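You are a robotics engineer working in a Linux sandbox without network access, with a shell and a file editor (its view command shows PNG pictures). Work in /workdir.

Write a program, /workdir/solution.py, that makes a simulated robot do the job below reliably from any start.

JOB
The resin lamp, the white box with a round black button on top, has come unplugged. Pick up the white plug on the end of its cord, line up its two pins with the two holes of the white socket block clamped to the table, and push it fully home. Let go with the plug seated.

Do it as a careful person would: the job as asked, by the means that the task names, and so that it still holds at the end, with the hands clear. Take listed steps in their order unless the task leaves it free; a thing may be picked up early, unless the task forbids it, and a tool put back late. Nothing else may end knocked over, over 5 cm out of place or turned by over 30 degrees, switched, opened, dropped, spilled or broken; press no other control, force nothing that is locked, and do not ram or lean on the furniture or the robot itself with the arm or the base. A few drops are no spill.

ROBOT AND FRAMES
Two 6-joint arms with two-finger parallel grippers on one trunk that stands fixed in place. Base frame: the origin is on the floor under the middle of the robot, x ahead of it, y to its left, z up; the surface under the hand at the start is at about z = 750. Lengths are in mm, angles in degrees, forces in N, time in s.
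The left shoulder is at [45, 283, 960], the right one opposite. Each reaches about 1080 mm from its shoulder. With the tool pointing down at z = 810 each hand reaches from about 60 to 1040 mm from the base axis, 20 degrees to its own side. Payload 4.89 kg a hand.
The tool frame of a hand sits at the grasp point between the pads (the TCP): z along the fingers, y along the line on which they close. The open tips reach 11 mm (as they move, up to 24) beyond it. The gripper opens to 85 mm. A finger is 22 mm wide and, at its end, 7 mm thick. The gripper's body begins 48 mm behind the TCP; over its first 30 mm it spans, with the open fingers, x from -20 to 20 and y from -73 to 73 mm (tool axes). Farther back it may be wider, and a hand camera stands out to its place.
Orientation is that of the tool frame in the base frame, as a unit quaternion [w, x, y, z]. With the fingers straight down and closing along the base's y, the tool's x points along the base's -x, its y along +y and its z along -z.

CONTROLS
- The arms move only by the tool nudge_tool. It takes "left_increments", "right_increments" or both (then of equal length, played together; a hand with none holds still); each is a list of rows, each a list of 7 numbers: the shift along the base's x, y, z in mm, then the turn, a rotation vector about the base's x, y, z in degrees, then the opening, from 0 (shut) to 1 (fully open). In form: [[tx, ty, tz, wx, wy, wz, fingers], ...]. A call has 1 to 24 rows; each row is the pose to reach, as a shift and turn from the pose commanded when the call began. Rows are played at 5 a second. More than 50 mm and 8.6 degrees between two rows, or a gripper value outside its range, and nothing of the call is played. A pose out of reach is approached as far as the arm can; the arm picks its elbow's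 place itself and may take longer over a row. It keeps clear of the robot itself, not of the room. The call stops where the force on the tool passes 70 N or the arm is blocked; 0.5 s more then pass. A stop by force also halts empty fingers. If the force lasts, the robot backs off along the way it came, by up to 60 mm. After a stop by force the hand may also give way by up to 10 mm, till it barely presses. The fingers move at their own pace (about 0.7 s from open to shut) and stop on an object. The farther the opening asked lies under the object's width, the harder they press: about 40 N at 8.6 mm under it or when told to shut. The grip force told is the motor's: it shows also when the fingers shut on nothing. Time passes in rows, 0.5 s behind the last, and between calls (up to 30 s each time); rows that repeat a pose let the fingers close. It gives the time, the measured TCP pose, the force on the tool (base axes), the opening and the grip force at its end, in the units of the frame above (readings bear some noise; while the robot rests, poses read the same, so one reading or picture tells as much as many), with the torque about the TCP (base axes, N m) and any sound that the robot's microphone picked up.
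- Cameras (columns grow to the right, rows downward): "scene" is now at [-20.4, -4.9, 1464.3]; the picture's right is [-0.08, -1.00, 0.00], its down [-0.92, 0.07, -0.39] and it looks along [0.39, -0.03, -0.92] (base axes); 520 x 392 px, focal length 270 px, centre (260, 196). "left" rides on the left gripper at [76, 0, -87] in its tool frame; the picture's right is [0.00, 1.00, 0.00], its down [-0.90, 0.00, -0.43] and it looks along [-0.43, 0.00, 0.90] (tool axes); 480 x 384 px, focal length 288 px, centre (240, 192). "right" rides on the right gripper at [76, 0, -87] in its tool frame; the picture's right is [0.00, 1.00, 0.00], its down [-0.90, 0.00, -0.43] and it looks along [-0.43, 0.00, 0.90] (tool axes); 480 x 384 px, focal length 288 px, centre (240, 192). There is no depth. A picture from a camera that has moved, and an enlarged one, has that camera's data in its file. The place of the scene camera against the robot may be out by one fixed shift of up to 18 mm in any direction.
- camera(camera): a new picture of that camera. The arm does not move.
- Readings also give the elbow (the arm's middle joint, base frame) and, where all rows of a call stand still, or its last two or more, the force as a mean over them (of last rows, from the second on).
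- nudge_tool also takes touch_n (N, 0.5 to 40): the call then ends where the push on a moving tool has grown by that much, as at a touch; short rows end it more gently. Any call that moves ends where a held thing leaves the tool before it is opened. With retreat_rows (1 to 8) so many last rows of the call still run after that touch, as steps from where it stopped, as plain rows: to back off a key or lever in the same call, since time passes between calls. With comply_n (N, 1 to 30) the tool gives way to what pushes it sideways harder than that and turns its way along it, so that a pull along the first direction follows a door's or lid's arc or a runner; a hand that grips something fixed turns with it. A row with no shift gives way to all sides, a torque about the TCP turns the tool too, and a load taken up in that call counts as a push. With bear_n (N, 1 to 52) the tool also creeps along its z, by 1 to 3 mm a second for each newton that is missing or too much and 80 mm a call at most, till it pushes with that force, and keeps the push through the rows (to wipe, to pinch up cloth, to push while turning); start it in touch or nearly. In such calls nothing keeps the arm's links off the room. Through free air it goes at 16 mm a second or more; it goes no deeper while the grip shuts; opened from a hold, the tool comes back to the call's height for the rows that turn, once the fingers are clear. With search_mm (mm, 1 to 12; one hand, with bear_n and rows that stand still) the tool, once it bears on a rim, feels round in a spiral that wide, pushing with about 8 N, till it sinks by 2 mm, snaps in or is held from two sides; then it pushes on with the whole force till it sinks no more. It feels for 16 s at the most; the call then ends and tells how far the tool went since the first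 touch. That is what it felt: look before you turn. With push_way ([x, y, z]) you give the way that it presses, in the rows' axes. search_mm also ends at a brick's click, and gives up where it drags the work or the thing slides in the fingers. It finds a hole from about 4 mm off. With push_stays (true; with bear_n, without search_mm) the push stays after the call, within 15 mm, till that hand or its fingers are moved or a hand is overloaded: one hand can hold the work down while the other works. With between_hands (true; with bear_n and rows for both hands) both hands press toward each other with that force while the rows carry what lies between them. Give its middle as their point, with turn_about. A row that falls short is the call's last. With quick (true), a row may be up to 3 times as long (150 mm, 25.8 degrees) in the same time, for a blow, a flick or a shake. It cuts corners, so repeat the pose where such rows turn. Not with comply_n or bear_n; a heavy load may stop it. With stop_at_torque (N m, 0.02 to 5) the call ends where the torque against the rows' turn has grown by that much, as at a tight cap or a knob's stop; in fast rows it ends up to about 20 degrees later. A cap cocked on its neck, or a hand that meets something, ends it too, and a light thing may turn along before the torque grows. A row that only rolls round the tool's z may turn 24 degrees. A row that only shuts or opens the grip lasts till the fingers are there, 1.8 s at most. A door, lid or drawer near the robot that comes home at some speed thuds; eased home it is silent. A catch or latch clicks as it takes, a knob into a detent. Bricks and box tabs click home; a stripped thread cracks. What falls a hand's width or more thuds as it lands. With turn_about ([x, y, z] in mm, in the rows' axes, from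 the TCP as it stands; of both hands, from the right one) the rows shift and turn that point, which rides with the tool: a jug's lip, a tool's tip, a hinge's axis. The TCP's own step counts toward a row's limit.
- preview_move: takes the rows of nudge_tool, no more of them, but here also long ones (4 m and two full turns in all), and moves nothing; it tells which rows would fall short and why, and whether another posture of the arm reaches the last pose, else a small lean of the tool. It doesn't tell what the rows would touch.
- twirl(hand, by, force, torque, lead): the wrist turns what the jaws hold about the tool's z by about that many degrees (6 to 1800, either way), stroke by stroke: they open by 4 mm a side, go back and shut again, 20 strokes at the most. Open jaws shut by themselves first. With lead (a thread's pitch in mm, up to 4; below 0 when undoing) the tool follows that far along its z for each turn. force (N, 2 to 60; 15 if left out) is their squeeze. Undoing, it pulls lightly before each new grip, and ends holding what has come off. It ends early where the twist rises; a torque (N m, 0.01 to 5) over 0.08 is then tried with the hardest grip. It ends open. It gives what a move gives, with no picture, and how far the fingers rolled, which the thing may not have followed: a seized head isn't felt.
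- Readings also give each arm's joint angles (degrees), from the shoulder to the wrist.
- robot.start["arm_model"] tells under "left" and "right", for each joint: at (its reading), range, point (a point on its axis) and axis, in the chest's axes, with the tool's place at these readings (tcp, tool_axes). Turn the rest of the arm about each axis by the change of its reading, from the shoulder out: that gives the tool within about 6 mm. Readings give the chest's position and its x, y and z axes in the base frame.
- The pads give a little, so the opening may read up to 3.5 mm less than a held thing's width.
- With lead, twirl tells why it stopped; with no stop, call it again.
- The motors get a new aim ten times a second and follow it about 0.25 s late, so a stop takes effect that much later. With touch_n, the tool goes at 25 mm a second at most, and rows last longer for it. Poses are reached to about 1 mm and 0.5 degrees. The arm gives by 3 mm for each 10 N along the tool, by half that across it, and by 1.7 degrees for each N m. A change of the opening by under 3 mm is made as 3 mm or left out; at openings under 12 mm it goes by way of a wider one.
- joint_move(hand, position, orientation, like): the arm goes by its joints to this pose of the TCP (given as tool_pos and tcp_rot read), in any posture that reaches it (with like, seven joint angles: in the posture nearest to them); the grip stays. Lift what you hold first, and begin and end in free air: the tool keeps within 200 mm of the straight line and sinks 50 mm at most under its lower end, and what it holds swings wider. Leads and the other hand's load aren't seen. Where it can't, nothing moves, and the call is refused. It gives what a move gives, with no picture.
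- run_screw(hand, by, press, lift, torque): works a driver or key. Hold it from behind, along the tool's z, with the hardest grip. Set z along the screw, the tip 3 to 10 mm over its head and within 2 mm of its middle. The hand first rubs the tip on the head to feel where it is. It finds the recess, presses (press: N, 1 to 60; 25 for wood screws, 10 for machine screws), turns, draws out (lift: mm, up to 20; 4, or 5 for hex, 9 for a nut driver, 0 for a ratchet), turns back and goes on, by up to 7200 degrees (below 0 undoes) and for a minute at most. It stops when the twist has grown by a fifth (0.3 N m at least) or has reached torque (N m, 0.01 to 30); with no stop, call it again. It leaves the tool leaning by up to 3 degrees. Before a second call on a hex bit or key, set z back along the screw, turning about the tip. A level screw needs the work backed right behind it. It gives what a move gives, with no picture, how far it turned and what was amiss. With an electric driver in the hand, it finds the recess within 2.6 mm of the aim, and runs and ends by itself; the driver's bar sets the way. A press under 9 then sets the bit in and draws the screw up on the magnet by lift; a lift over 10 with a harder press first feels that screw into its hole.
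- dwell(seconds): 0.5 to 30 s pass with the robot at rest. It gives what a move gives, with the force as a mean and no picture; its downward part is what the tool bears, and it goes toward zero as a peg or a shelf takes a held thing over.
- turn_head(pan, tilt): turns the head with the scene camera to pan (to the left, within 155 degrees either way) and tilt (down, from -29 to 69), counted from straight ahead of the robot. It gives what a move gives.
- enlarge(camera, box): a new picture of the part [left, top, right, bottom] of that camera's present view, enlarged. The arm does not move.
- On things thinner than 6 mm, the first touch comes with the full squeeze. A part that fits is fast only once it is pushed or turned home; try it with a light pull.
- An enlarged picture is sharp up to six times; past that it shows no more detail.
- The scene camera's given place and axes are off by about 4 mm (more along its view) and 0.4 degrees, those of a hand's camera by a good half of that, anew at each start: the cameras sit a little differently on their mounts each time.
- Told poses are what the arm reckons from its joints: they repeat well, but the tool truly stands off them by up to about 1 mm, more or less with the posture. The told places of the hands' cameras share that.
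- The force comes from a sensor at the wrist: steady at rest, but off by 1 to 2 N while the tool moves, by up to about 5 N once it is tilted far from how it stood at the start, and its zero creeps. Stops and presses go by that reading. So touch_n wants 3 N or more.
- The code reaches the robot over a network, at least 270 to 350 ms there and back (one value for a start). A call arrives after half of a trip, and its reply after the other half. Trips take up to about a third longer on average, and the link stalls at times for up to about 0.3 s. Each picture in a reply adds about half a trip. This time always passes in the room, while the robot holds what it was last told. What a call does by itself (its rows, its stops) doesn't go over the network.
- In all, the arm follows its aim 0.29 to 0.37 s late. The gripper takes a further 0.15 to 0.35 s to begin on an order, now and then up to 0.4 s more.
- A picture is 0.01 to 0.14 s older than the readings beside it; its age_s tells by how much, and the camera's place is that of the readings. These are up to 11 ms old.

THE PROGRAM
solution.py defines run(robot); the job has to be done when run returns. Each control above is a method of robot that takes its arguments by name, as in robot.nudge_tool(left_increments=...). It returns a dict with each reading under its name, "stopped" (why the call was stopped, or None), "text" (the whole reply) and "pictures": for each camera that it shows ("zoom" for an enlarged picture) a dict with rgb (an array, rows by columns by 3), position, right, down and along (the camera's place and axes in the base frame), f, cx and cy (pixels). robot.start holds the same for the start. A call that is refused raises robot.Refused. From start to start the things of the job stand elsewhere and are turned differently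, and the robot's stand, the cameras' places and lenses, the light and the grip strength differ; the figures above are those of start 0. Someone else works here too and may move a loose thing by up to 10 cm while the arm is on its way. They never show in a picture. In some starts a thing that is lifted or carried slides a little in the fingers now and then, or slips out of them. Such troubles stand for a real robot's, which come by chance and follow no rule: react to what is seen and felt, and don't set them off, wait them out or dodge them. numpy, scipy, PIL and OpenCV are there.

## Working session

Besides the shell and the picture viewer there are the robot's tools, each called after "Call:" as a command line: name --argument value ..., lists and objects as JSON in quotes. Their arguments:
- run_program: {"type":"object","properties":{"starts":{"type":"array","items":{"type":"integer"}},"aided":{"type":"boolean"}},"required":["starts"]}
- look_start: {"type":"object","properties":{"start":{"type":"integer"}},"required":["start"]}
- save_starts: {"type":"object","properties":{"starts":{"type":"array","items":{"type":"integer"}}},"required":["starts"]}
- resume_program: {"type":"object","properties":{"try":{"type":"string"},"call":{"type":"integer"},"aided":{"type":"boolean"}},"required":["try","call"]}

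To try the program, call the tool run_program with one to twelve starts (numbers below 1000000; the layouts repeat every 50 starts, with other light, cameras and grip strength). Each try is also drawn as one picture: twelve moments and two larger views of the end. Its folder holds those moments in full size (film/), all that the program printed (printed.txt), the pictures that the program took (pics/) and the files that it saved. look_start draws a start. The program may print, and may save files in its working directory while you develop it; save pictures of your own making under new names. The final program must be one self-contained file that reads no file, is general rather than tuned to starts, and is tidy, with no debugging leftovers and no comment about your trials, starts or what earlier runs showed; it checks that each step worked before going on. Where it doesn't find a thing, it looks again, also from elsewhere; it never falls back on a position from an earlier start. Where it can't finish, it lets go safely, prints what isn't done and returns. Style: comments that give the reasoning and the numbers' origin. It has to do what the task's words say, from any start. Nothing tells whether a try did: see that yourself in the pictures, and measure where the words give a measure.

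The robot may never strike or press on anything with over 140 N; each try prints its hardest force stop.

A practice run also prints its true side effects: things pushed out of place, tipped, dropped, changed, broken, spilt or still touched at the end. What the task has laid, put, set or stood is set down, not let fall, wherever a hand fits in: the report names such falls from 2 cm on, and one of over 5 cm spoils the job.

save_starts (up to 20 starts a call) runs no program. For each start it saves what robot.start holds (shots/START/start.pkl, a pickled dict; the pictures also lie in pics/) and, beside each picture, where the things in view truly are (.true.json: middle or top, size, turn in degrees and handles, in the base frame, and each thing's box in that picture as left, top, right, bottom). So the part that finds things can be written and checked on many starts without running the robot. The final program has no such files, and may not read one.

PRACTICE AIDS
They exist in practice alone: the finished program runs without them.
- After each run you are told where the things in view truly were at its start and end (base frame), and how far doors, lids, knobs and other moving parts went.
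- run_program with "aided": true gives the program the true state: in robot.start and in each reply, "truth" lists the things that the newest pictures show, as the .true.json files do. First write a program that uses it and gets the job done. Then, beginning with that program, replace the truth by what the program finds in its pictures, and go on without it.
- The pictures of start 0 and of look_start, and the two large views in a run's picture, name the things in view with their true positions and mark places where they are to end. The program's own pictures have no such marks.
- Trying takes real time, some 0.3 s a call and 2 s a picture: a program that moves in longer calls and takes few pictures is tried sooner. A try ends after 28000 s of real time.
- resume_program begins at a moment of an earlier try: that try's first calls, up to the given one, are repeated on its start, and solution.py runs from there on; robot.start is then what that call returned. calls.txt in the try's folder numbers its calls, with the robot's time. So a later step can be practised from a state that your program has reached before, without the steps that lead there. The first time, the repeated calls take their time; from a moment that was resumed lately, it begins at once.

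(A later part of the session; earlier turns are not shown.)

Call:
run_program --starts '[30,31,32,33,34,35,36,37,38,39]'

```text
start 30: the program ran to its end; ended at 125 s after 71 calls; force stops 0; side effects: none; picture: runs/026_start30/film.png
truly, at the start (base frame, mm): resin lamp plug middle [464.0, 101.0, 771.0], turned 96.0 degrees; socket middle [355.0, 60.0, 782.0], turned 90.0 degrees; resin lamp button middle [490.0, -140.0, 843.0], slid to -0.0 (shut 0.0, open 2.0); resin lamp middle [455.0, -190.0, 795.0], turned 90.0 degrees; resin lamp drawer middle [492.0, -190.0, 774.0], slid to 0.0 (shut 0.0, open 100.0); clay roller crank middle [684.0, 193.0, 874.0], turned to 0.0 degrees (shut 0.0, open 360.0); resin pot lid middle [578.0, -309.0, 779.0], turned 90.0 degrees; sponge middle [665.0, -35.0, 766.0]; resin lamp cord middle [500.0, 16.0, 765.0]; resin pot middle [578.0, -309.0, 765.0], turned 90.0 degrees; rinsing cup middle [725.0, -272.0, 788.0], turned 90.0 degrees; back roller middle [656.0, 145.0, 855.0], turned to 0.0 degrees (shut 0.0, open 360.0); green paint pot lid middle [601.0, -369.0, 779.0], turned 90.0 degrees; green paint pot middle [601.0, -369.0, 765.0], turned 90.0 degrees; yellow clay ball middle [684.0, -350.0, 763.0]; banding wheel plate middle [435.0, -415.0, 800.0], turned to -0.0 degrees (shut 0.0, open 360.0)
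truly, at the end (base frame, mm): resin lamp plug middle [355.0, 60.0, 796.0], turned 90.0 degrees; socket middle [355.0, 60.0, 782.0], turned 90.0 degrees; resin lamp cord middle [451.0, 14.0, 781.0]; paint brush middle [384.0, -600.0, 838.0], turned 91.0 degrees; paint brush middle [426.0, -585.0, 837.0], turned 90.0 degrees; paint brush middle [391.0, -556.0, 837.0], turned 90.0 degrees; brush cup middle [400.0, -580.0, 795.0], turned 90.0 degrees; resin lamp middle [455.0, -190.0, 795.0], turned 90.0 degrees; ball modelling tool middle [587.0, -684.0, 825.0], turned 116.0 degrees; resin lamp drawer middle [492.0, -190.0, 774.0], slid to 0.0 (shut 0.0, open 100.0); banding wheel plate middle [435.0, -415.0, 800.0], turned to -0.0 degrees (shut 0.0, open 360.0); glass tool jar middle [590.0, -689.0, 809.0], turned 111.0 degrees; yellow paint pot lid middle [585.0, -550.0, 779.0], turned 90.0 degrees; toothpick middle [345.0, -735.0, 751.0], turned 88.0 degrees; magenta clay pendant middle [381.0, -755.0, 755.0], turned 108.0 degrees; short white cord middle [467.0, -755.0, 751.0]
truly, parts that move: resin lamp button slides from 0 (shut) to 2 (open) mm: -0 at the start, -0 to -0 on the way, -0 at the end; resin lamp drawer slides from 0 (shut) to 100 (open) mm: 0 at the start, 0 to 0 on the way, 0 at the end; clay roller crank turns from 0 (shut) to 360 (open) degrees: 0 at the start, 0 to 0 on the way, 0 at the end; back roller turns from 0 (shut) to 360 (open) degrees: 0 at the start, 0 to 0 on the way, 0 at the end; banding wheel plate turns from 0 (shut) to 360 (open) degrees: -0 at the start, -0 to -0 on the way, -0 at the end
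The plug is home.

start 31: the program ran to its end; ended at 130 s after 72 calls; force stops 0; side effects: none; picture: runs/026_start31/film.png
truly, at the start (base frame, mm): resin lamp plug middle [428.0, 122.0, 771.0], turned -123.0 degrees; socket middle [255.0, 60.0, 782.0], turned 90.0 degrees; clay roller crank middle [584.0, 193.0, 874.0], turned to 0.0 degrees (shut 0.0, open 360.0); resin lamp button middle [390.0, -140.0, 843.0], slid to -0.0 (shut 0.0, open 2.0); back roller middle [556.0, 145.0, 855.0], turned to 0.0 degrees (shut 0.0, open 360.0); sponge middle [565.0, -35.0, 766.0]; pink polymer clay slab middle [690.0, -30.0, 754.0], turned 96.0 degrees; resin lamp middle [355.0, -190.0, 795.0], turned 90.0 degrees; resin lamp drawer middle [392.0, -190.0, 774.0], slid to 0.0 (shut 0.0, open 100.0); rinsing cup middle [625.0, -272.0, 788.0], turned 90.0 degrees; resin lamp cord middle [353.0, 41.0, 760.0]; resin pot lid middle [478.0, -309.0, 779.0], turned 90.0 degrees; resin pot middle [478.0, -309.0, 765.0], turned 90.0 degrees; yellow clay ball middle [584.0, -350.0, 763.0]; green paint pot lid middle [501.0, -369.0, 779.0], turned 90.0 degrees; clay disc middle [689.0, -321.0, 754.0], turned 90.0 degrees
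truly, at the end (base frame, mm): resin lamp plug middle [255.0, 60.0, 796.0], turned 90.0 degrees; socket middle [255.0, 60.0, 782.0], turned 90.0 degrees; resin lamp cord middle [341.0, 16.0, 768.0]; paint brush middle [326.0, -585.0, 837.0], turned 90.0 degrees; paint brush middle [284.0, -600.0, 838.0], turned 91.0 degrees; paint brush middle [291.0, -556.0, 837.0], turned 90.0 degrees; ball modelling tool middle [487.0, -684.0, 825.0], turned 116.0 degrees; resin lamp button middle [392.0, -138.0, 843.0], slid to -0.0 (shut 0.0, open 2.0); glass tool jar middle [490.0, -689.0, 809.0], turned 111.0 degrees; brush cup middle [300.0, -580.0, 795.0], turned 90.0 degrees; yellow paint pot lid middle [485.0, -550.0, 779.0], turned 90.0 degrees; resin lamp middle [356.0, -187.0, 795.0], turned 89.0 degrees; back roller middle [556.0, 145.0, 855.0], turned to 0.0 degrees (shut 0.0, open 360.0); yellow paint pot middle [485.0, -550.0, 765.0], turned 90.0 degrees; red paint pot lid middle [512.0, -492.0, 779.0], turned 90.0 degrees; banding wheel plate middle [335.0, -415.0, 800.0], turned to -0.0 degrees (shut 0.0, open 360.0)
truly, parts that move: clay roller crank turns from 0 (shut) to 360 (open) degrees: 0 at the start, 0 to 0 on the way, 0 at the end; resin lamp button slides from 0 (shut) to 2 (open) mm: -0 at the start, -0 to -0 on the way, -0 at the end; back roller turns from 0 (shut) to 360 (open) degrees: 0 at the start, 0 to 0 on the way, 0 at the end; resin lamp drawer slides from 0 (shut) to 100 (open) mm: 0 at the start, 0 to 0 on the way, 0 at the end; banding wheel plate turns from 0 (shut) to 360 (open) degrees: -0 at the start, -0 to -0 on the way, -0 at the end
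The plug is home.

start 32: the program ran to its end; ended at 126 s after 71 calls; force stops 0; side effects: none; picture: runs/026_start32/film.png
truly, at the start (base frame, mm): resin lamp plug middle [432.0, 147.0, 771.0], turned 52.0 degrees; socket middle [305.0, 110.0, 782.0], turned 90.0 degrees; resin lamp button middle [440.0, -90.0, 843.0], slid to -0.0 (shut 0.0, open 2.0); back roller middle [606.0, 195.0, 855.0], turned to 0.0 degrees (shut 0.0, open 360.0); sponge middle [615.0, 15.0, 766.0]; resin lamp cord middle [467.0, 36.0, 772.0]; clay roller crank middle [634.0, 243.0, 874.0], turned to 0.0 degrees (shut 0.0, open 360.0); resin lamp middle [405.0, -140.0, 795.0], turned 90.0 degrees; resin lamp drawer middle [442.0, -140.0, 774.0], slid to 0.0 (shut 0.0, open 100.0); pink polymer clay slab middle [740.0, 20.0, 754.0], turned 96.0 degrees; rinsing cup middle [675.0, -222.0, 788.0], turned 90.0 degrees; resin pot lid middle [528.0, -259.0, 779.0], turned 90.0 degrees; resin pot middle [528.0, -259.0, 765.0], turned 90.0 degrees; green paint pot lid middle [551.0, -319.0, 779.0], turned 90.0 degrees; yellow clay ball middle [634.0, -300.0, 763.0]; green paint pot middle [551.0, -319.0, 765.0], turned 90.0 degrees
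truly, at the end (base frame, mm): resin lamp plug middle [305.0, 110.0, 796.0], turned 90.0 degrees; socket middle [305.0, 110.0, 782.0], turned 90.0 degrees; resin lamp cord middle [409.0, 56.0, 786.0]; paint brush middle [376.0, -535.0, 837.0], turned 90.0 degrees; paint brush middle [334.0, -550.0, 838.0], turned 91.0 degrees; resin lamp button middle [440.0, -90.0, 843.0], slid to -0.0 (shut 0.0, open 2.0); paint brush middle [341.0, -506.0, 837.0], turned 90.0 degrees; ball modelling tool middle [537.0, -634.0, 825.0], turned 116.0 degrees; cone modelling tool middle [547.0, -627.0, 826.0], turned 129.0 degrees; resin lamp middle [405.0, -140.0, 795.0], turned 90.0 degrees; brush cup middle [350.0, -530.0, 795.0], turned 90.0 degrees; glass tool jar middle [540.0, -639.0, 809.0], turned 111.0 degrees; back roller middle [606.0, 195.0, 855.0], turned to 0.0 degrees (shut 0.0, open 360.0); resin lamp drawer middle [442.0, -140.0, 774.0], slid to 0.0 (shut 0.0, open 100.0); yellow paint pot lid middle [535.0, -500.0, 779.0], turned 90.0 degrees; short white cord middle [417.0, -705.0, 751.0]
truly, parts that move: resin lamp button slides from 0 (shut) to 2 (open) mm: -0 at the start, -0 to -0 on the way, -0 at the end; back roller turns from 0 (shut) to 360 (open) degrees: 0 at the start, 0 to 0 on the way, 0 at the end; clay roller crank turns from 0 (shut) to 360 (open) degrees: 0 at the start, 0 to 0 on the way, 0 at the end; resin lamp drawer slides from 0 (shut) to 100 (open) mm: 0 at the start, 0 to 0 on the way, 0 at the end; banding wheel plate turns from 0 (shut) to 360 (open) degrees: -0 at the start, -0 to -0 on the way, -0 at the end
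The plug is home.

start 33: the program ran to its end; ended at 125 s after 69 calls; force stops 0; side effects: none; picture: runs/026_start33/film.png
truly, at the start (base frame, mm): resin lamp plug middle [394.0, 65.0, 771.0], turned 96.0 degrees; socket middle [305.0, 110.0, 782.0], turned 90.0 degrees; resin lamp button middle [440.0, -90.0, 843.0], slid to -0.0 (shut 0.0, open 2.0); back roller middle [606.0, 195.0, 855.0], turned to 0.0 degrees (shut 0.0, open 360.0); resin lamp cord middle [365.0, 41.0, 758.0]; resin lamp middle [405.0, -140.0, 795.0], turned 90.0 degrees; sponge middle [615.0, 15.0, 766.0]; clay roller crank middle [634.0, 243.0, 874.0], turned to 0.0 degrees (shut 0.0, open 360.0); resin lamp drawer middle [442.0, -140.0, 774.0], slid to 0.0 (shut 0.0, open 100.0); pink polymer clay slab middle [740.0, 20.0, 754.0], turned 96.0 degrees; resin pot lid middle [528.0, -259.0, 779.0], turned 90.0 degrees; resin pot middle [528.0, -259.0, 765.0], turned 90.0 degrees; rinsing cup middle [675.0, -222.0, 788.0], turned 90.0 degrees; green paint pot lid middle [551.0, -319.0, 779.0], turned 90.0 degrees; green paint pot middle [551.0, -319.0, 765.0], turned 90.0 degrees; yellow clay ball middle [634.0, -300.0, 763.0]
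truly, at the end (base frame, mm): resin lamp plug middle [305.0, 110.0, 796.0], turned 90.0 degrees; socket middle [305.0, 110.0, 782.0], turned 90.0 degrees; resin lamp cord middle [346.0, 52.0, 767.0]; paint brush middle [376.0, -535.0, 837.0], turned 90.0 degrees; paint brush middle [334.0, -550.0, 838.0], turned 91.0 degrees; paint brush middle [341.0, -506.0, 837.0], turned 90.0 degrees; resin lamp button middle [440.0, -90.0, 843.0], slid to -0.0 (shut 0.0, open 2.0); ball modelling tool middle [537.0, -634.0, 825.0], turned 116.0 degrees; cone modelling tool middle [547.0, -627.0, 826.0], turned 129.0 degrees; brush cup middle [350.0, -530.0, 795.0], turned 90.0 degrees; resin lamp middle [405.0, -140.0, 795.0], turned 90.0 degrees; glass tool jar middle [540.0, -639.0, 809.0], turned 111.0 degrees; resin lamp drawer middle [442.0, -140.0, 774.0], slid to 0.0 (shut 0.0, open 100.0); yellow paint pot lid middle [535.0, -500.0, 779.0], turned 90.0 degrees; short white cord middle [417.0, -705.0, 751.0]; small paint pot lid middle [454.0, -729.0, 760.0], turned 90.0 degrees
truly, parts that move: resin lamp button slides from 0 (shut) to 2 (open) mm: -0 at the start, -0 to -0 on the way, -0 at the end; back roller turns from 0 (shut) to 360 (open) degrees: 0 at the start, 0 to 0 on the way, 0 at the end; clay roller crank turns from 0 (shut) to 360 (open) degrees: 0 at the start, 0 to 0 on the way, 0 at the end; resin lamp drawer slides from 0 (shut) to 100 (open) mm: 0 at the start, 0 to 0 on the way, 0 at the end; banding wheel plate turns from 0 (shut) to 360 (open) degrees: -0 at the start, -0 to -0 on the way, -0 at the end
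The plug is home.

start 34: the program ran to its end; ended at 273 s after 151 calls; force stops 0; side effects: none; picture: runs/026_start34/film.png
truly, at the start (base frame, mm): resin lamp plug middle [517.0, 186.0, 771.0], turned 6.0 degrees; socket middle [355.0, 110.0, 782.0], turned 90.0 degrees; resin lamp button middle [490.0, -90.0, 843.0], slid to -0.0 (shut 0.0, open 2.0); resin lamp middle [455.0, -140.0, 795.0], turned 90.0 degrees; resin lamp drawer middle [492.0, -140.0, 774.0], slid to 0.0 (shut 0.0, open 100.0); resin lamp cord middle [513.0, 41.0, 775.0]; sponge middle [665.0, 15.0, 766.0]; resin pot lid middle [578.0, -259.0, 779.0], turned 90.0 degrees; back roller middle [656.0, 195.0, 855.0], turned to 0.0 degrees (shut 0.0, open 360.0); resin pot middle [578.0, -259.0, 765.0], turned 90.0 degrees; rinsing cup middle [725.0, -222.0, 788.0], turned 90.0 degrees; clay roller crank middle [684.0, 243.0, 874.0], turned to 0.0 degrees (shut 0.0, open 360.0); green paint pot lid middle [601.0, -319.0, 779.0], turned 90.0 degrees; green paint pot middle [601.0, -319.0, 765.0], turned 90.0 degrees; pink polymer clay slab middle [790.0, 20.0, 754.0], turned 96.0 degrees; yellow clay ball middle [684.0, -300.0, 763.0]
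truly, at the end (base frame, mm): resin lamp plug middle [355.0, 110.0, 796.0], turned 90.0 degrees; socket middle [355.0, 110.0, 782.0], turned 90.0 degrees; resin lamp cord middle [460.0, 53.0, 783.0]; paint brush middle [384.0, -550.0, 838.0], turned 91.0 degrees; paint brush middle [426.0, -535.0, 837.0], turned 90.0 degrees; paint brush middle [391.0, -506.0, 837.0], turned 90.0 degrees; resin lamp button middle [490.0, -90.0, 843.0], slid to -0.0 (shut 0.0, open 2.0); brush cup middle [400.0, -530.0, 795.0], turned 90.0 degrees; resin lamp middle [455.0, -140.0, 795.0], turned 90.0 degrees; ball modelling tool middle [587.0, -634.0, 825.0], turned 116.0 degrees; glass tool jar middle [590.0, -639.0, 809.0], turned 111.0 degrees; magenta clay pendant middle [381.0, -705.0, 755.0], turned 108.0 degrees; toothpick middle [345.0, -685.0, 751.0], turned 88.0 degrees; back roller middle [656.0, 195.0, 855.0], turned to 0.0 degrees (shut 0.0, open 360.0); resin lamp drawer middle [492.0, -140.0, 774.0], slid to 0.0 (shut 0.0, open 100.0); short white cord middle [467.0, -705.0, 751.0]
truly, parts that move: resin lamp button slides from 0 (shut) to 2 (open) mm: -0 at the start, -0 to -0 on the way, -0 at the end; resin lamp drawer slides from 0 (shut) to 100 (open) mm: 0 at the start, 0 to 0 on the way, 0 at the end; back roller turns from 0 (shut) to 360 (open) degrees: 0 at the start, 0 to 0 on the way, 0 at the end; clay roller crank turns from 0 (shut) to 360 (open) degrees: 0 at the start, 0 to 0 on the way, 0 at the end; banding wheel plate turns from 0 (shut) to 360 (open) degrees: -0 at the start, -0 to -0 on the way, -0 at the end
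Starting over: the plug slipped out of the fingers.
Starting over: the plug slipped out of the fingers.
The plug is home.

start 35: the program ran to its end; ended at 122 s after 69 calls; force stops 0; side effects: none; picture: runs/026_start35/film.png
truly, at the start (base frame, mm): resin lamp plug middle [472.0, 17.0, 771.0], turned 35.0 degrees; socket middle [305.0, 110.0, 782.0], turned 90.0 degrees; clay roller crank middle [634.0, 243.0, 874.0], turned to 0.0 degrees (shut 0.0, open 360.0); rinsing cup middle [675.0, -222.0, 788.0], turned 90.0 degrees; resin lamp button middle [440.0, -90.0, 843.0], slid to -0.0 (shut 0.0, open 2.0); resin pot lid middle [528.0, -259.0, 779.0], turned 90.0 degrees; back roller middle [606.0, 195.0, 855.0], turned to 0.0 degrees (shut 0.0, open 360.0); green paint pot lid middle [551.0, -319.0, 779.0], turned 90.0 degrees; yellow clay ball middle [634.0, -300.0, 763.0]; green paint pot middle [551.0, -319.0, 765.0], turned 90.0 degrees; resin lamp middle [405.0, -140.0, 795.0], turned 90.0 degrees; clay disc middle [739.0, -271.0, 754.0], turned 90.0 degrees; resin lamp drawer middle [442.0, -140.0, 774.0], slid to 0.0 (shut 0.0, open 100.0); blue paint pot lid middle [522.0, -388.0, 779.0], turned 90.0 degrees; resin lamp cord middle [441.0, -22.0, 810.0]; clay disc middle [740.0, -341.0, 754.0], turned 90.0 degrees
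truly, at the end (base frame, mm): resin lamp plug middle [305.0, 110.0, 796.0], turned 90.0 degrees; socket middle [305.0, 110.0, 782.0], turned 90.0 degrees; resin lamp cord middle [356.0, 40.0, 814.0]; paint brush middle [376.0, -535.0, 837.0], turned 90.0 degrees; paint brush middle [334.0, -550.0, 838.0], turned 91.0 degrees; paint brush middle [341.0, -506.0, 837.0], turned 90.0 degrees; resin lamp button middle [440.0, -90.0, 843.0], slid to -0.0 (shut 0.0, open 2.0); ball modelling tool middle [537.0, -634.0, 825.0], turned 116.0 degrees; cone modelling tool middle [547.0, -627.0, 826.0], turned 129.0 degrees; brush cup middle [350.0, -530.0, 795.0], turned 90.0 degrees; glass tool jar middle [540.0, -639.0, 809.0], turned 111.0 degrees; resin lamp middle [405.0, -140.0, 795.0], turned 90.0 degrees; back roller middle [606.0, 195.0, 855.0], turned to 0.0 degrees (shut 0.0, open 360.0); yellow paint pot lid middle [535.0, -500.0, 779.0], turned 90.0 degrees; short white cord middle [417.0, -705.0, 751.0]; small paint pot lid middle [454.0, -729.0, 760.0], turned 90.0 degrees
truly, parts that move: clay roller crank turns from 0 (shut) to 360 (open) degrees: 0 at the start, 0 to 0 on the way, 0 at the end; resin lamp button slides from 0 (shut) to 2 (open) mm: -0 at the start, -0 to -0 on the way, -0 at the end; back roller turns from 0 (shut) to 360 (open) degrees: 0 at the start, 0 to 0 on the way, 0 at the end; resin lamp drawer slides from 0 (shut) to 100 (open) mm: 0 at the start, 0 to 0 on the way, 0 at the end; banding wheel plate turns from 0 (shut) to 360 (open) degrees: -0 at the start, -0 to -0 on the way, -0 at the end
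The plug is home.

start 36: the program ran to its end; ended at 149 s after 80 calls; force stops 0; side effects: none; picture: runs/026_start36/film.png
truly, at the start (base frame, mm): resin lamp plug middle [444.0, 132.0, 771.0], turned 82.0 degrees; socket middle [305.0, 60.0, 782.0], turned 90.0 degrees; resin lamp button middle [440.0, -140.0, 843.0], slid to -0.0 (shut 0.0, open 2.0); back roller middle [606.0, 145.0, 855.0], turned to 0.0 degrees (shut 0.0, open 360.0); sponge middle [615.0, -35.0, 766.0]; resin lamp cord middle [454.0, 20.0, 763.0]; clay roller crank middle [634.0, 193.0, 874.0], turned to 0.0 degrees (shut 0.0, open 360.0); resin lamp middle [405.0, -190.0, 795.0], turned 90.0 degrees; resin lamp drawer middle [442.0, -190.0, 774.0], slid to 0.0 (shut 0.0, open 100.0); pink polymer clay slab middle [740.0, -30.0, 754.0], turned 96.0 degrees; rinsing cup middle [675.0, -272.0, 788.0], turned 90.0 degrees; resin pot lid middle [528.0, -309.0, 779.0], turned 90.0 degrees; resin pot middle [528.0, -309.0, 765.0], turned 90.0 degrees; green paint pot lid middle [551.0, -369.0, 779.0], turned 90.0 degrees; yellow clay ball middle [634.0, -350.0, 763.0]; green paint pot middle [551.0, -369.0, 765.0], turned 90.0 degrees
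truly, at the end (base frame, mm): resin lamp plug middle [305.0, 60.0, 796.0], turned 90.0 degrees; socket middle [305.0, 60.0, 782.0], turned 90.0 degrees; resin lamp cord middle [405.0, 11.0, 780.0]; paint brush middle [376.0, -585.0, 837.0], turned 90.0 degrees; paint brush middle [334.0, -600.0, 838.0], turned 91.0 degrees; paint brush middle [341.0, -556.0, 837.0], turned 90.0 degrees; resin lamp button middle [440.0, -140.0, 843.0], slid to -0.0 (shut 0.0, open 2.0); brush cup middle [350.0, -580.0, 795.0], turned 90.0 degrees; ball modelling tool middle [537.0, -684.0, 825.0], turned 116.0 degrees; resin lamp middle [405.0, -190.0, 795.0], turned 90.0 degrees; glass tool jar middle [540.0, -689.0, 809.0], turned 111.0 degrees; yellow paint pot lid middle [535.0, -550.0, 779.0], turned 90.0 degrees; banding wheel plate middle [385.0, -415.0, 800.0], turned to -0.0 degrees (shut 0.0, open 360.0); resin lamp drawer middle [442.0, -190.0, 774.0], slid to 0.0 (shut 0.0, open 100.0); yellow paint pot middle [535.0, -550.0, 765.0], turned 90.0 degrees; red paint pot lid middle [562.0, -492.0, 779.0], turned 90.0 degrees
truly, parts that move: resin lamp button slides from 0 (shut) to 2 (open) mm: -0 at the start, -0 to -0 on the way, -0 at the end; back roller turns from 0 (shut) to 360 (open) degrees: 0 at the start, 0 to 0 on the way, 0 at the end; clay roller crank turns from 0 (shut) to 360 (open) degrees: 0 at the start, 0 to 0 on the way, 0 at the end; resin lamp drawer slides from 0 (shut) to 100 (open) mm: 0 at the start, 0 to 0 on the way, 0 at the end; banding wheel plate turns from 0 (shut) to 360 (open) degrees: -0 at the start, -0 to -0 on the way, -0 at the end
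The plug is home.

start 37: the program ran to its end; ended at 129 s after 69 calls; force stops 0; side effects: none; picture: runs/026_start37/film.png
truly, at the start (base frame, mm): resin lamp plug middle [333.0, 10.0, 771.0], turned 50.0 degrees; socket middle [255.0, 60.0, 782.0], turned 90.0 degrees; red paint pot lid middle [512.0, -492.0, 779.0], turned 90.0 degrees; blue paint pot lid middle [472.0, -438.0, 779.0], turned 90.0 degrees; back roller middle [556.0, 145.0, 855.0], turned to 0.0 degrees (shut 0.0, open 360.0); green paint pot lid middle [501.0, -369.0, 779.0], turned 90.0 degrees; yellow paint pot lid middle [485.0, -550.0, 779.0], turned 90.0 degrees; red paint pot middle [512.0, -492.0, 765.0], turned 90.0 degrees; blue paint pot middle [472.0, -438.0, 765.0], turned 90.0 degrees; clay roller crank middle [584.0, 193.0, 874.0], turned to 0.0 degrees (shut 0.0, open 360.0); green paint pot middle [501.0, -369.0, 765.0], turned 90.0 degrees; yellow paint pot middle [485.0, -550.0, 765.0], turned 90.0 degrees; paint brush middle [326.0, -584.0, 837.0], turned 90.0 degrees; banding wheel plate middle [335.0, -415.0, 800.0], turned to -0.0 degrees (shut 0.0, open 360.0); resin pot lid middle [478.0, -309.0, 779.0], turned 90.0 degrees; cone modelling tool middle [497.0, -677.0, 826.0], turned 129.0 degrees
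truly, at the end (base frame, mm): resin lamp plug middle [255.0, 60.0, 796.0], turned 90.0 degrees; socket middle [255.0, 60.0, 782.0], turned 90.0 degrees; resin lamp cord middle [296.0, 2.0, 766.0]; paint brush middle [326.0, -584.0, 837.0], turned 90.0 degrees; paint brush middle [284.0, -599.0, 838.0], turned 91.0 degrees; paint brush middle [291.0, -556.0, 837.0], turned 90.0 degrees; ball modelling tool middle [488.0, -684.0, 825.0], turned 116.0 degrees; resin lamp button middle [390.0, -140.0, 843.0], slid to -0.0 (shut 0.0, open 2.0); glass tool jar middle [490.0, -689.0, 809.0], turned 111.0 degrees; brush cup middle [300.0, -580.0, 795.0], turned 90.0 degrees; yellow paint pot lid middle [485.0, -550.0, 779.0], turned 90.0 degrees; back roller middle [556.0, 145.0, 855.0], turned to 0.0 degrees (shut 0.0, open 360.0); yellow paint pot middle [485.0, -550.0, 765.0], turned 90.0 degrees; resin lamp middle [355.0, -190.0, 795.0], turned 90.0 degrees; red paint pot lid middle [512.0, -492.0, 779.0], turned 90.0 degrees; banding wheel plate middle [335.0, -415.0, 800.0], turned to -0.0 degrees (shut 0.0, open 360.0)
truly, parts that move: back roller turns from 0 (shut) to 360 (open) degrees: 0 at the start, 0 to 0 on the way, 0 at the end; clay roller crank turns from 0 (shut) to 360 (open) degrees: 0 at the start, 0 to 0 on the way, 0 at the end; banding wheel plate turns from 0 (shut) to 360 (open) degrees: -0 at the start, -0 to -0 on the way, -0 at the end; resin lamp button slides from 0 (shut) to 2 (open) mm: -0 at the start, -0 to -0 on the way, -0 at the end; resin lamp drawer slides from 0 (shut) to 100 (open) mm: 0 at the start, 0 to 0 on the way, 0 at the end
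The plug is home.

start 38: the program ran to its end; ended at 142 s after 80 calls; force stops 0; side effects: none; picture: runs/026_start38/film.png
truly, at the start (base frame, mm): resin lamp plug middle [303.0, 130.0, 771.0], turned 12.0 degrees; socket middle [305.0, 10.0, 782.0], turned 90.0 degrees; clay roller crank middle [634.0, 143.0, 874.0], turned to 0.0 degrees (shut 0.0, open 360.0); back roller middle [606.0, 95.0, 855.0], turned to 0.0 degrees (shut 0.0, open 360.0); resin lamp button middle [440.0, -190.0, 843.0], slid to -0.0 (shut 0.0, open 2.0); sponge middle [615.0, -85.0, 766.0]; resin lamp middle [405.0, -240.0, 795.0], turned 90.0 degrees; resin lamp drawer middle [442.0, -240.0, 774.0], slid to 0.0 (shut 0.0, open 100.0); resin lamp cord middle [368.0, -17.0, 775.0]; pink polymer clay slab middle [740.0, -80.0, 754.0], turned 96.0 degrees; rinsing cup middle [675.0, -322.0, 788.0], turned 90.0 degrees; resin pot lid middle [528.0, -359.0, 779.0], turned 90.0 degrees; resin pot middle [528.0, -359.0, 765.0], turned 90.0 degrees
truly, at the end (base frame, mm): resin lamp plug middle [305.0, 10.0, 796.0], turned 90.0 degrees; socket middle [305.0, 10.0, 782.0], turned 90.0 degrees; resin lamp cord middle [398.0, -36.0, 782.0]; paint brush middle [376.0, -635.0, 837.0], turned 90.0 degrees; paint brush middle [341.0, -606.0, 837.0], turned 90.0 degrees; paint brush middle [334.0, -650.0, 838.0], turned 91.0 degrees; resin lamp button middle [440.0, -190.0, 843.0], slid to -0.0 (shut 0.0, open 2.0); brush cup middle [350.0, -630.0, 795.0], turned 90.0 degrees; resin lamp middle [405.0, -240.0, 795.0], turned 90.0 degrees; banding wheel plate middle [385.0, -465.0, 800.0], turned to -0.0 degrees (shut 0.0, open 360.0); ball modelling tool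 middle [537.0, -734.0, 825.0], turned 116.0 degrees; cone modelling tool middle [547.0, -727.0, 826.0], turned 129.0 degrees; yellow paint pot lid middle [535.0, -600.0, 779.0], turned 90.0 degrees; resin lamp drawer middle [442.0, -240.0, 774.0], slid to 0.0 (shut 0.0, open 100.0); blue paint pot lid middle [522.0, -488.0, 779.0], turned 90.0 degrees; glass tool jar middle [540.0, -739.0, 809.0], turned 111.0 degrees
truly, parts that move: clay roller crank turns from 0 (shut) to 360 (open) degrees: 0 at the start, 0 to 0 on the way, 0 at the end; back roller turns from 0 (shut) to 360 (open) degrees: 0 at the start, 0 to 0 on the way, 0 at the end; resin lamp button slides from 0 (shut) to 2 (open) mm: -0 at the start, -0 to -0 on the way, -0 at the end; resin lamp drawer slides from 0 (shut) to 100 (open) mm: 0 at the start, 0 to 0 on the way, 0 at the end; banding wheel plate turns from 0 (shut) to 360 (open) degrees: -0 at the start, -0 to -0 on the way, -0 at the end
The plug is home.

start 39: the program ran to its end; ended at 154 s after 77 calls; force stops 0; side effects: none; picture: runs/026_start39/film.png
truly, at the start (base frame, mm): resin lamp plug middle [583.0, -100.0, 771.0], turned 164.0 degrees; socket middle [355.0, 110.0, 782.0], turned 90.0 degrees; clay roller crank middle [684.0, 243.0, 874.0], turned to 0.0 degrees (shut 0.0, open 360.0); rinsing cup middle [725.0, -222.0, 788.0], turned 90.0 degrees; yellow clay ball middle [684.0, -300.0, 763.0]; green paint pot lid middle [601.0, -319.0, 779.0], turned 90.0 degrees; clay disc middle [790.0, -340.0, 754.0], turned 90.0 degrees; clay disc middle [790.0, -270.0, 754.0], turned 90.0 degrees; back roller middle [656.0, 195.0, 855.0], turned to 0.0 degrees (shut 0.0, open 360.0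); green paint pot middle [601.0, -319.0, 765.0], turned 90.0 degrees; resin pot lid middle [578.0, -259.0, 779.0], turned 90.0 degrees; blue paint pot lid middle [572.0, -388.0, 779.0], turned 90.0 degrees; red paint pot lid middle [612.0, -442.0, 779.0], turned 90.0 degrees; resin pot middle [578.0, -259.0, 765.0], turned 90.0 degrees; blue paint pot middle [572.0, -388.0, 765.0], turned 90.0 degrees; red paint pot middle [612.0, -442.0, 765.0], turned 90.0 degrees
truly, at the end (base frame, mm): resin lamp plug middle [355.0, 110.0, 796.0], turned 90.0 degrees; socket middle [355.0, 110.0, 782.0], turned 90.0 degrees; resin lamp cord middle [431.0, 52.0, 776.0]; paint brush middle [384.0, -549.0, 838.0], turned 91.0 degrees; resin lamp button middle [490.0, -90.0, 843.0], slid to -0.0 (shut 0.0, open 2.0); paint brush middle [426.0, -534.0, 837.0], turned 90.0 degrees; paint brush middle [391.0, -506.0, 837.0], turned 90.0 degrees; resin lamp middle [455.0, -140.0, 795.0], turned 90.0 degrees; brush cup middle [400.0, -530.0, 795.0], turned 90.0 degrees; ball modelling tool middle [588.0, -634.0, 825.0], turned 116.0 degrees; resin lamp drawer middle [492.0, -140.0, 774.0], slid to 0.0 (shut 0.0, open 100.0); glass tool jar middle [590.0, -639.0, 809.0], turned 111.0 degrees; magenta clay pendant middle [381.0, -705.0, 755.0], turned 108.0 degrees; toothpick middle [345.0, -685.0, 751.0], turned 88.0 degrees; short white cord middle [468.0, -705.0, 751.0]; scoop modelling tool middle [336.0, -718.0, 754.0], turned 86.0 degrees
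truly, parts that move: clay roller crank turns from 0 (shut) to 360 (open) degrees: 0 at the start, 0 to 0 on the way, 0 at the end; back roller turns from 0 (shut) to 360 (open) degrees: 0 at the start, 0 to 0 on the way, 0 at the end; banding wheel plate turns from 0 (shut) to 360 (open) degrees: -0 at the start, -0 to -0 on the way, -0 at the end; pink booklet cover turns from 0 (shut) to 178 (open) degrees: -0 at the start, -0 to -0 on the way, -0 at the end; resin lamp drawer slides from 0 (shut) to 100 (open) mm: 0 at the start, 0 to 0 on the way, 0 at the end; resin lamp button slides from 0 (shut) to 2 (open) mm: -0 at the start, -0 to -0 on the way, -0 at the end
The plug is home.
```

View /workdir/runs/026_start34/film.png

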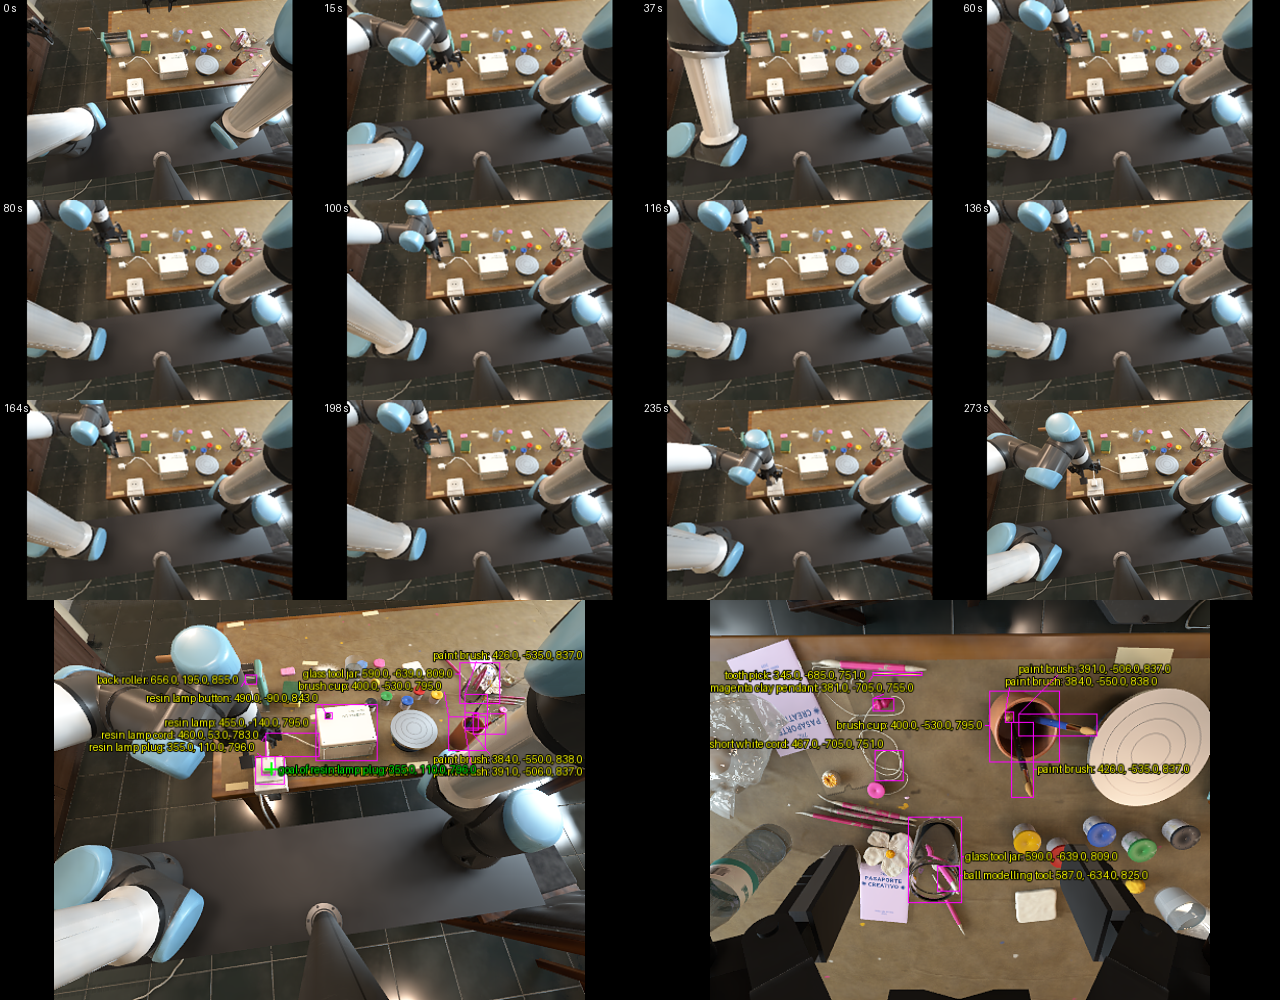

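View /workdir/runs/026_start39/film.png

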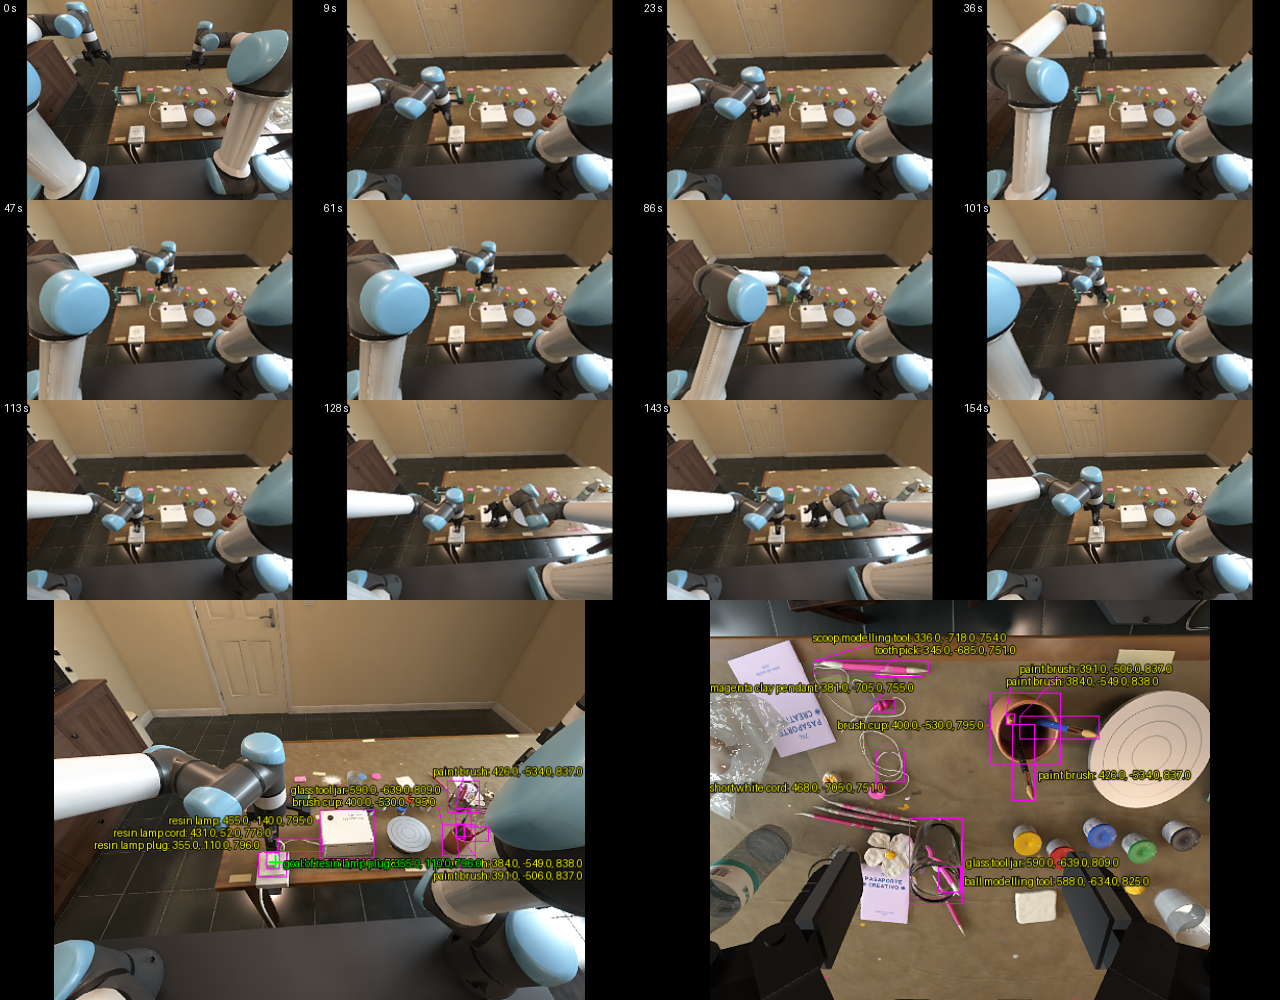

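```bash
cd /workdir && cut -c1-170 runs/026_start34/calls.txt | sed -n 36,110p; ls runs/026_start34/pics | tr '\n' ' '
```

```text
36 61.1 s enlarge
37 64.0 s nudge_tool
38 64.3 s camera
39 66.9 s nudge_tool
40 67.3 s camera
41 67.8 s enlarge
42 70.5 s nudge_tool
43 70.9 s camera
44 73.4 s nudge_tool
45 73.8 s camera
46 74.3 s enlarge
47 79.6 s preview_move
48 80.0 s preview_move
49 83.0 s nudge_tool
50 88.0 s nudge_tool
51 88.4 s enlarge
52 92.1 s nudge_tool
53 94.5 s nudge_tool
54 94.9 s enlarge
55 98.7 s nudge_tool
56 100.2 s nudge_tool
57 102.2 s nudge_tool
58 103.8 s nudge_tool
59 105.1 s nudge_tool
60 109.3 s nudge_tool
61 109.6 s camera
62 110.2 s enlarge
63 115.7 s nudge_tool
64 116.1 s camera
65 116.6 s enlarge
66 119.4 s nudge_tool
67 119.8 s camera
68 122.6 s nudge_tool
69 123.0 s camera
70 123.6 s enlarge
71 126.3 s nudge_tool
72 126.6 s camera
73 129.4 s nudge_tool
74 129.8 s camera
75 130.4 s enlarge
76 133.1 s nudge_tool
77 133.5 s camera
78 136.2 s nudge_tool
79 136.7 s camera
80 137.2 s enlarge
81 142.1 s preview_move
82 142.4 s preview_move
83 145.4 s nudge_tool
84 150.5 s nudge_tool
85 150.9 s enlarge
86 154.6 s nudge_tool
87 156.8 s nudge_tool
88 157.1 s enlarge
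89 160.4 s nudge_tool
90 162.0 s nudge_tool
91 163.8 s nudge_tool
92 165.3 s nudge_tool
93 166.8 s nudge_tool
94 171.0 s nudge_tool
95 171.4 s camera
96 172.0 s enlarge
97 177.7 s nudge_tool
98 178.0 s camera
99 178.5 s enlarge
100 181.3 s nudge_tool
101 181.7 s camera
102 184.2 s nudge_tool
103 184.7 s camera
104 185.2 s enlarge
105 188.0 s nudge_tool
106 188.4 s camera
107 191.2 s nudge_tool
108 191.6 s camera
109 192.2 s enlarge
110 194.9 s nudge_tool
000_left.json 000_left.png 000_right.json 000_right.png 000_scene.json 000_scene.png 002_scene.json 002_scene.png 003_zoom.json 003_zoom.png 005_left.json 005_left.png 007_zoom.json 007_zoom.png 009_left.json 009_left.png 010_zoom.json 010_zoom.png 013_left.json 013_left.png 014_zoom.json 014_zoom.png 017_left.json 017_left.png 018_zoom.json 018_zoom.png 022_left.json 022_left.png 023_zoom.json 023_zoom.png 024_zoom.json 024_zoom.png 025_zoom.json 025_zoom.png 027_zoom.json 027_zoom.png 028_zoom.json 028_zoom.png 029_zoom.json 029_zoom.png 030_zoom.json 030_zoom.png 032_zoom.json 032_zoom.png 033_zoom.json 033_zoom.png 034_zoom.json 034_zoom.png 037_left.json 037_left.png 038_zoom.json 038_zoom.png 040_left.json 040_left.png 043_left.json 043_left.png 044_zoom.json 044_zoom.png 046_left.json 046_left.png 049_left.json 049_left.png 050_zoom.json 050_zoom.png 052_left.json 052_left.png 055_left.json 055_left.png 056_zoom.json 056_zoom.png 063_zoom.json 063_zoom.png 067_zoom.json 067_zoom.png 076_left.json 076_left.png 077_zoom.json 077_zoom.png 080_left.json 080_left.png 081_zoom.json 081_zoom.png 083_left.json 083_left.png 086_left.json 086_left.png 087_zoom.json 087_zoom.png 089_left.json 089_left.png 092_left.json 092_left.png 093_zoom.json 093_zoom.png 095_left.json 095_left.png 098_left.json 098_left.png 099_zoom.json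 099_zoom.png 105_zoom.json 105_zoom.png 109_zoom.json 109_zoom.png 117_left.json 117_left.png 118_zoom.json 118_zoom.png 121_left.json 121_left.png 122_zoom.json 122_zoom.png 124_left.json 124_left.png 126_left.json 126_left.png 127_zoom.json 127_zoom.png 130_left.json 130_left.png 132_left.json 132_left.png 133_zoom.json 133_zoom.png 135_left.json 135_left.png 137_left.json 137_left.png 139_zoom.json 139_zoom.png 145_zoom.json 145_zoom.png 148_zoom.json 148_zoom.png 150_zoom.json 150_zoom.png 153_zoom.json 153_zoom.png 155_zoom.json 155_zoom.png 159_zoom.json 159_zoom.png 160_zoom.json 160_zoom.png 162_zoom.json 162_zoom.png 163_zoom.json 163_zoom.png 166_zoom.json 166_zoom.png 167_zoom.json 167_zoom.png 169_zoom.json 169_zoom.png 170_zoom.json 170_zoom.png 174_zoom.json 174_zoom.png 175_zoom.json 175_zoom.png 
```

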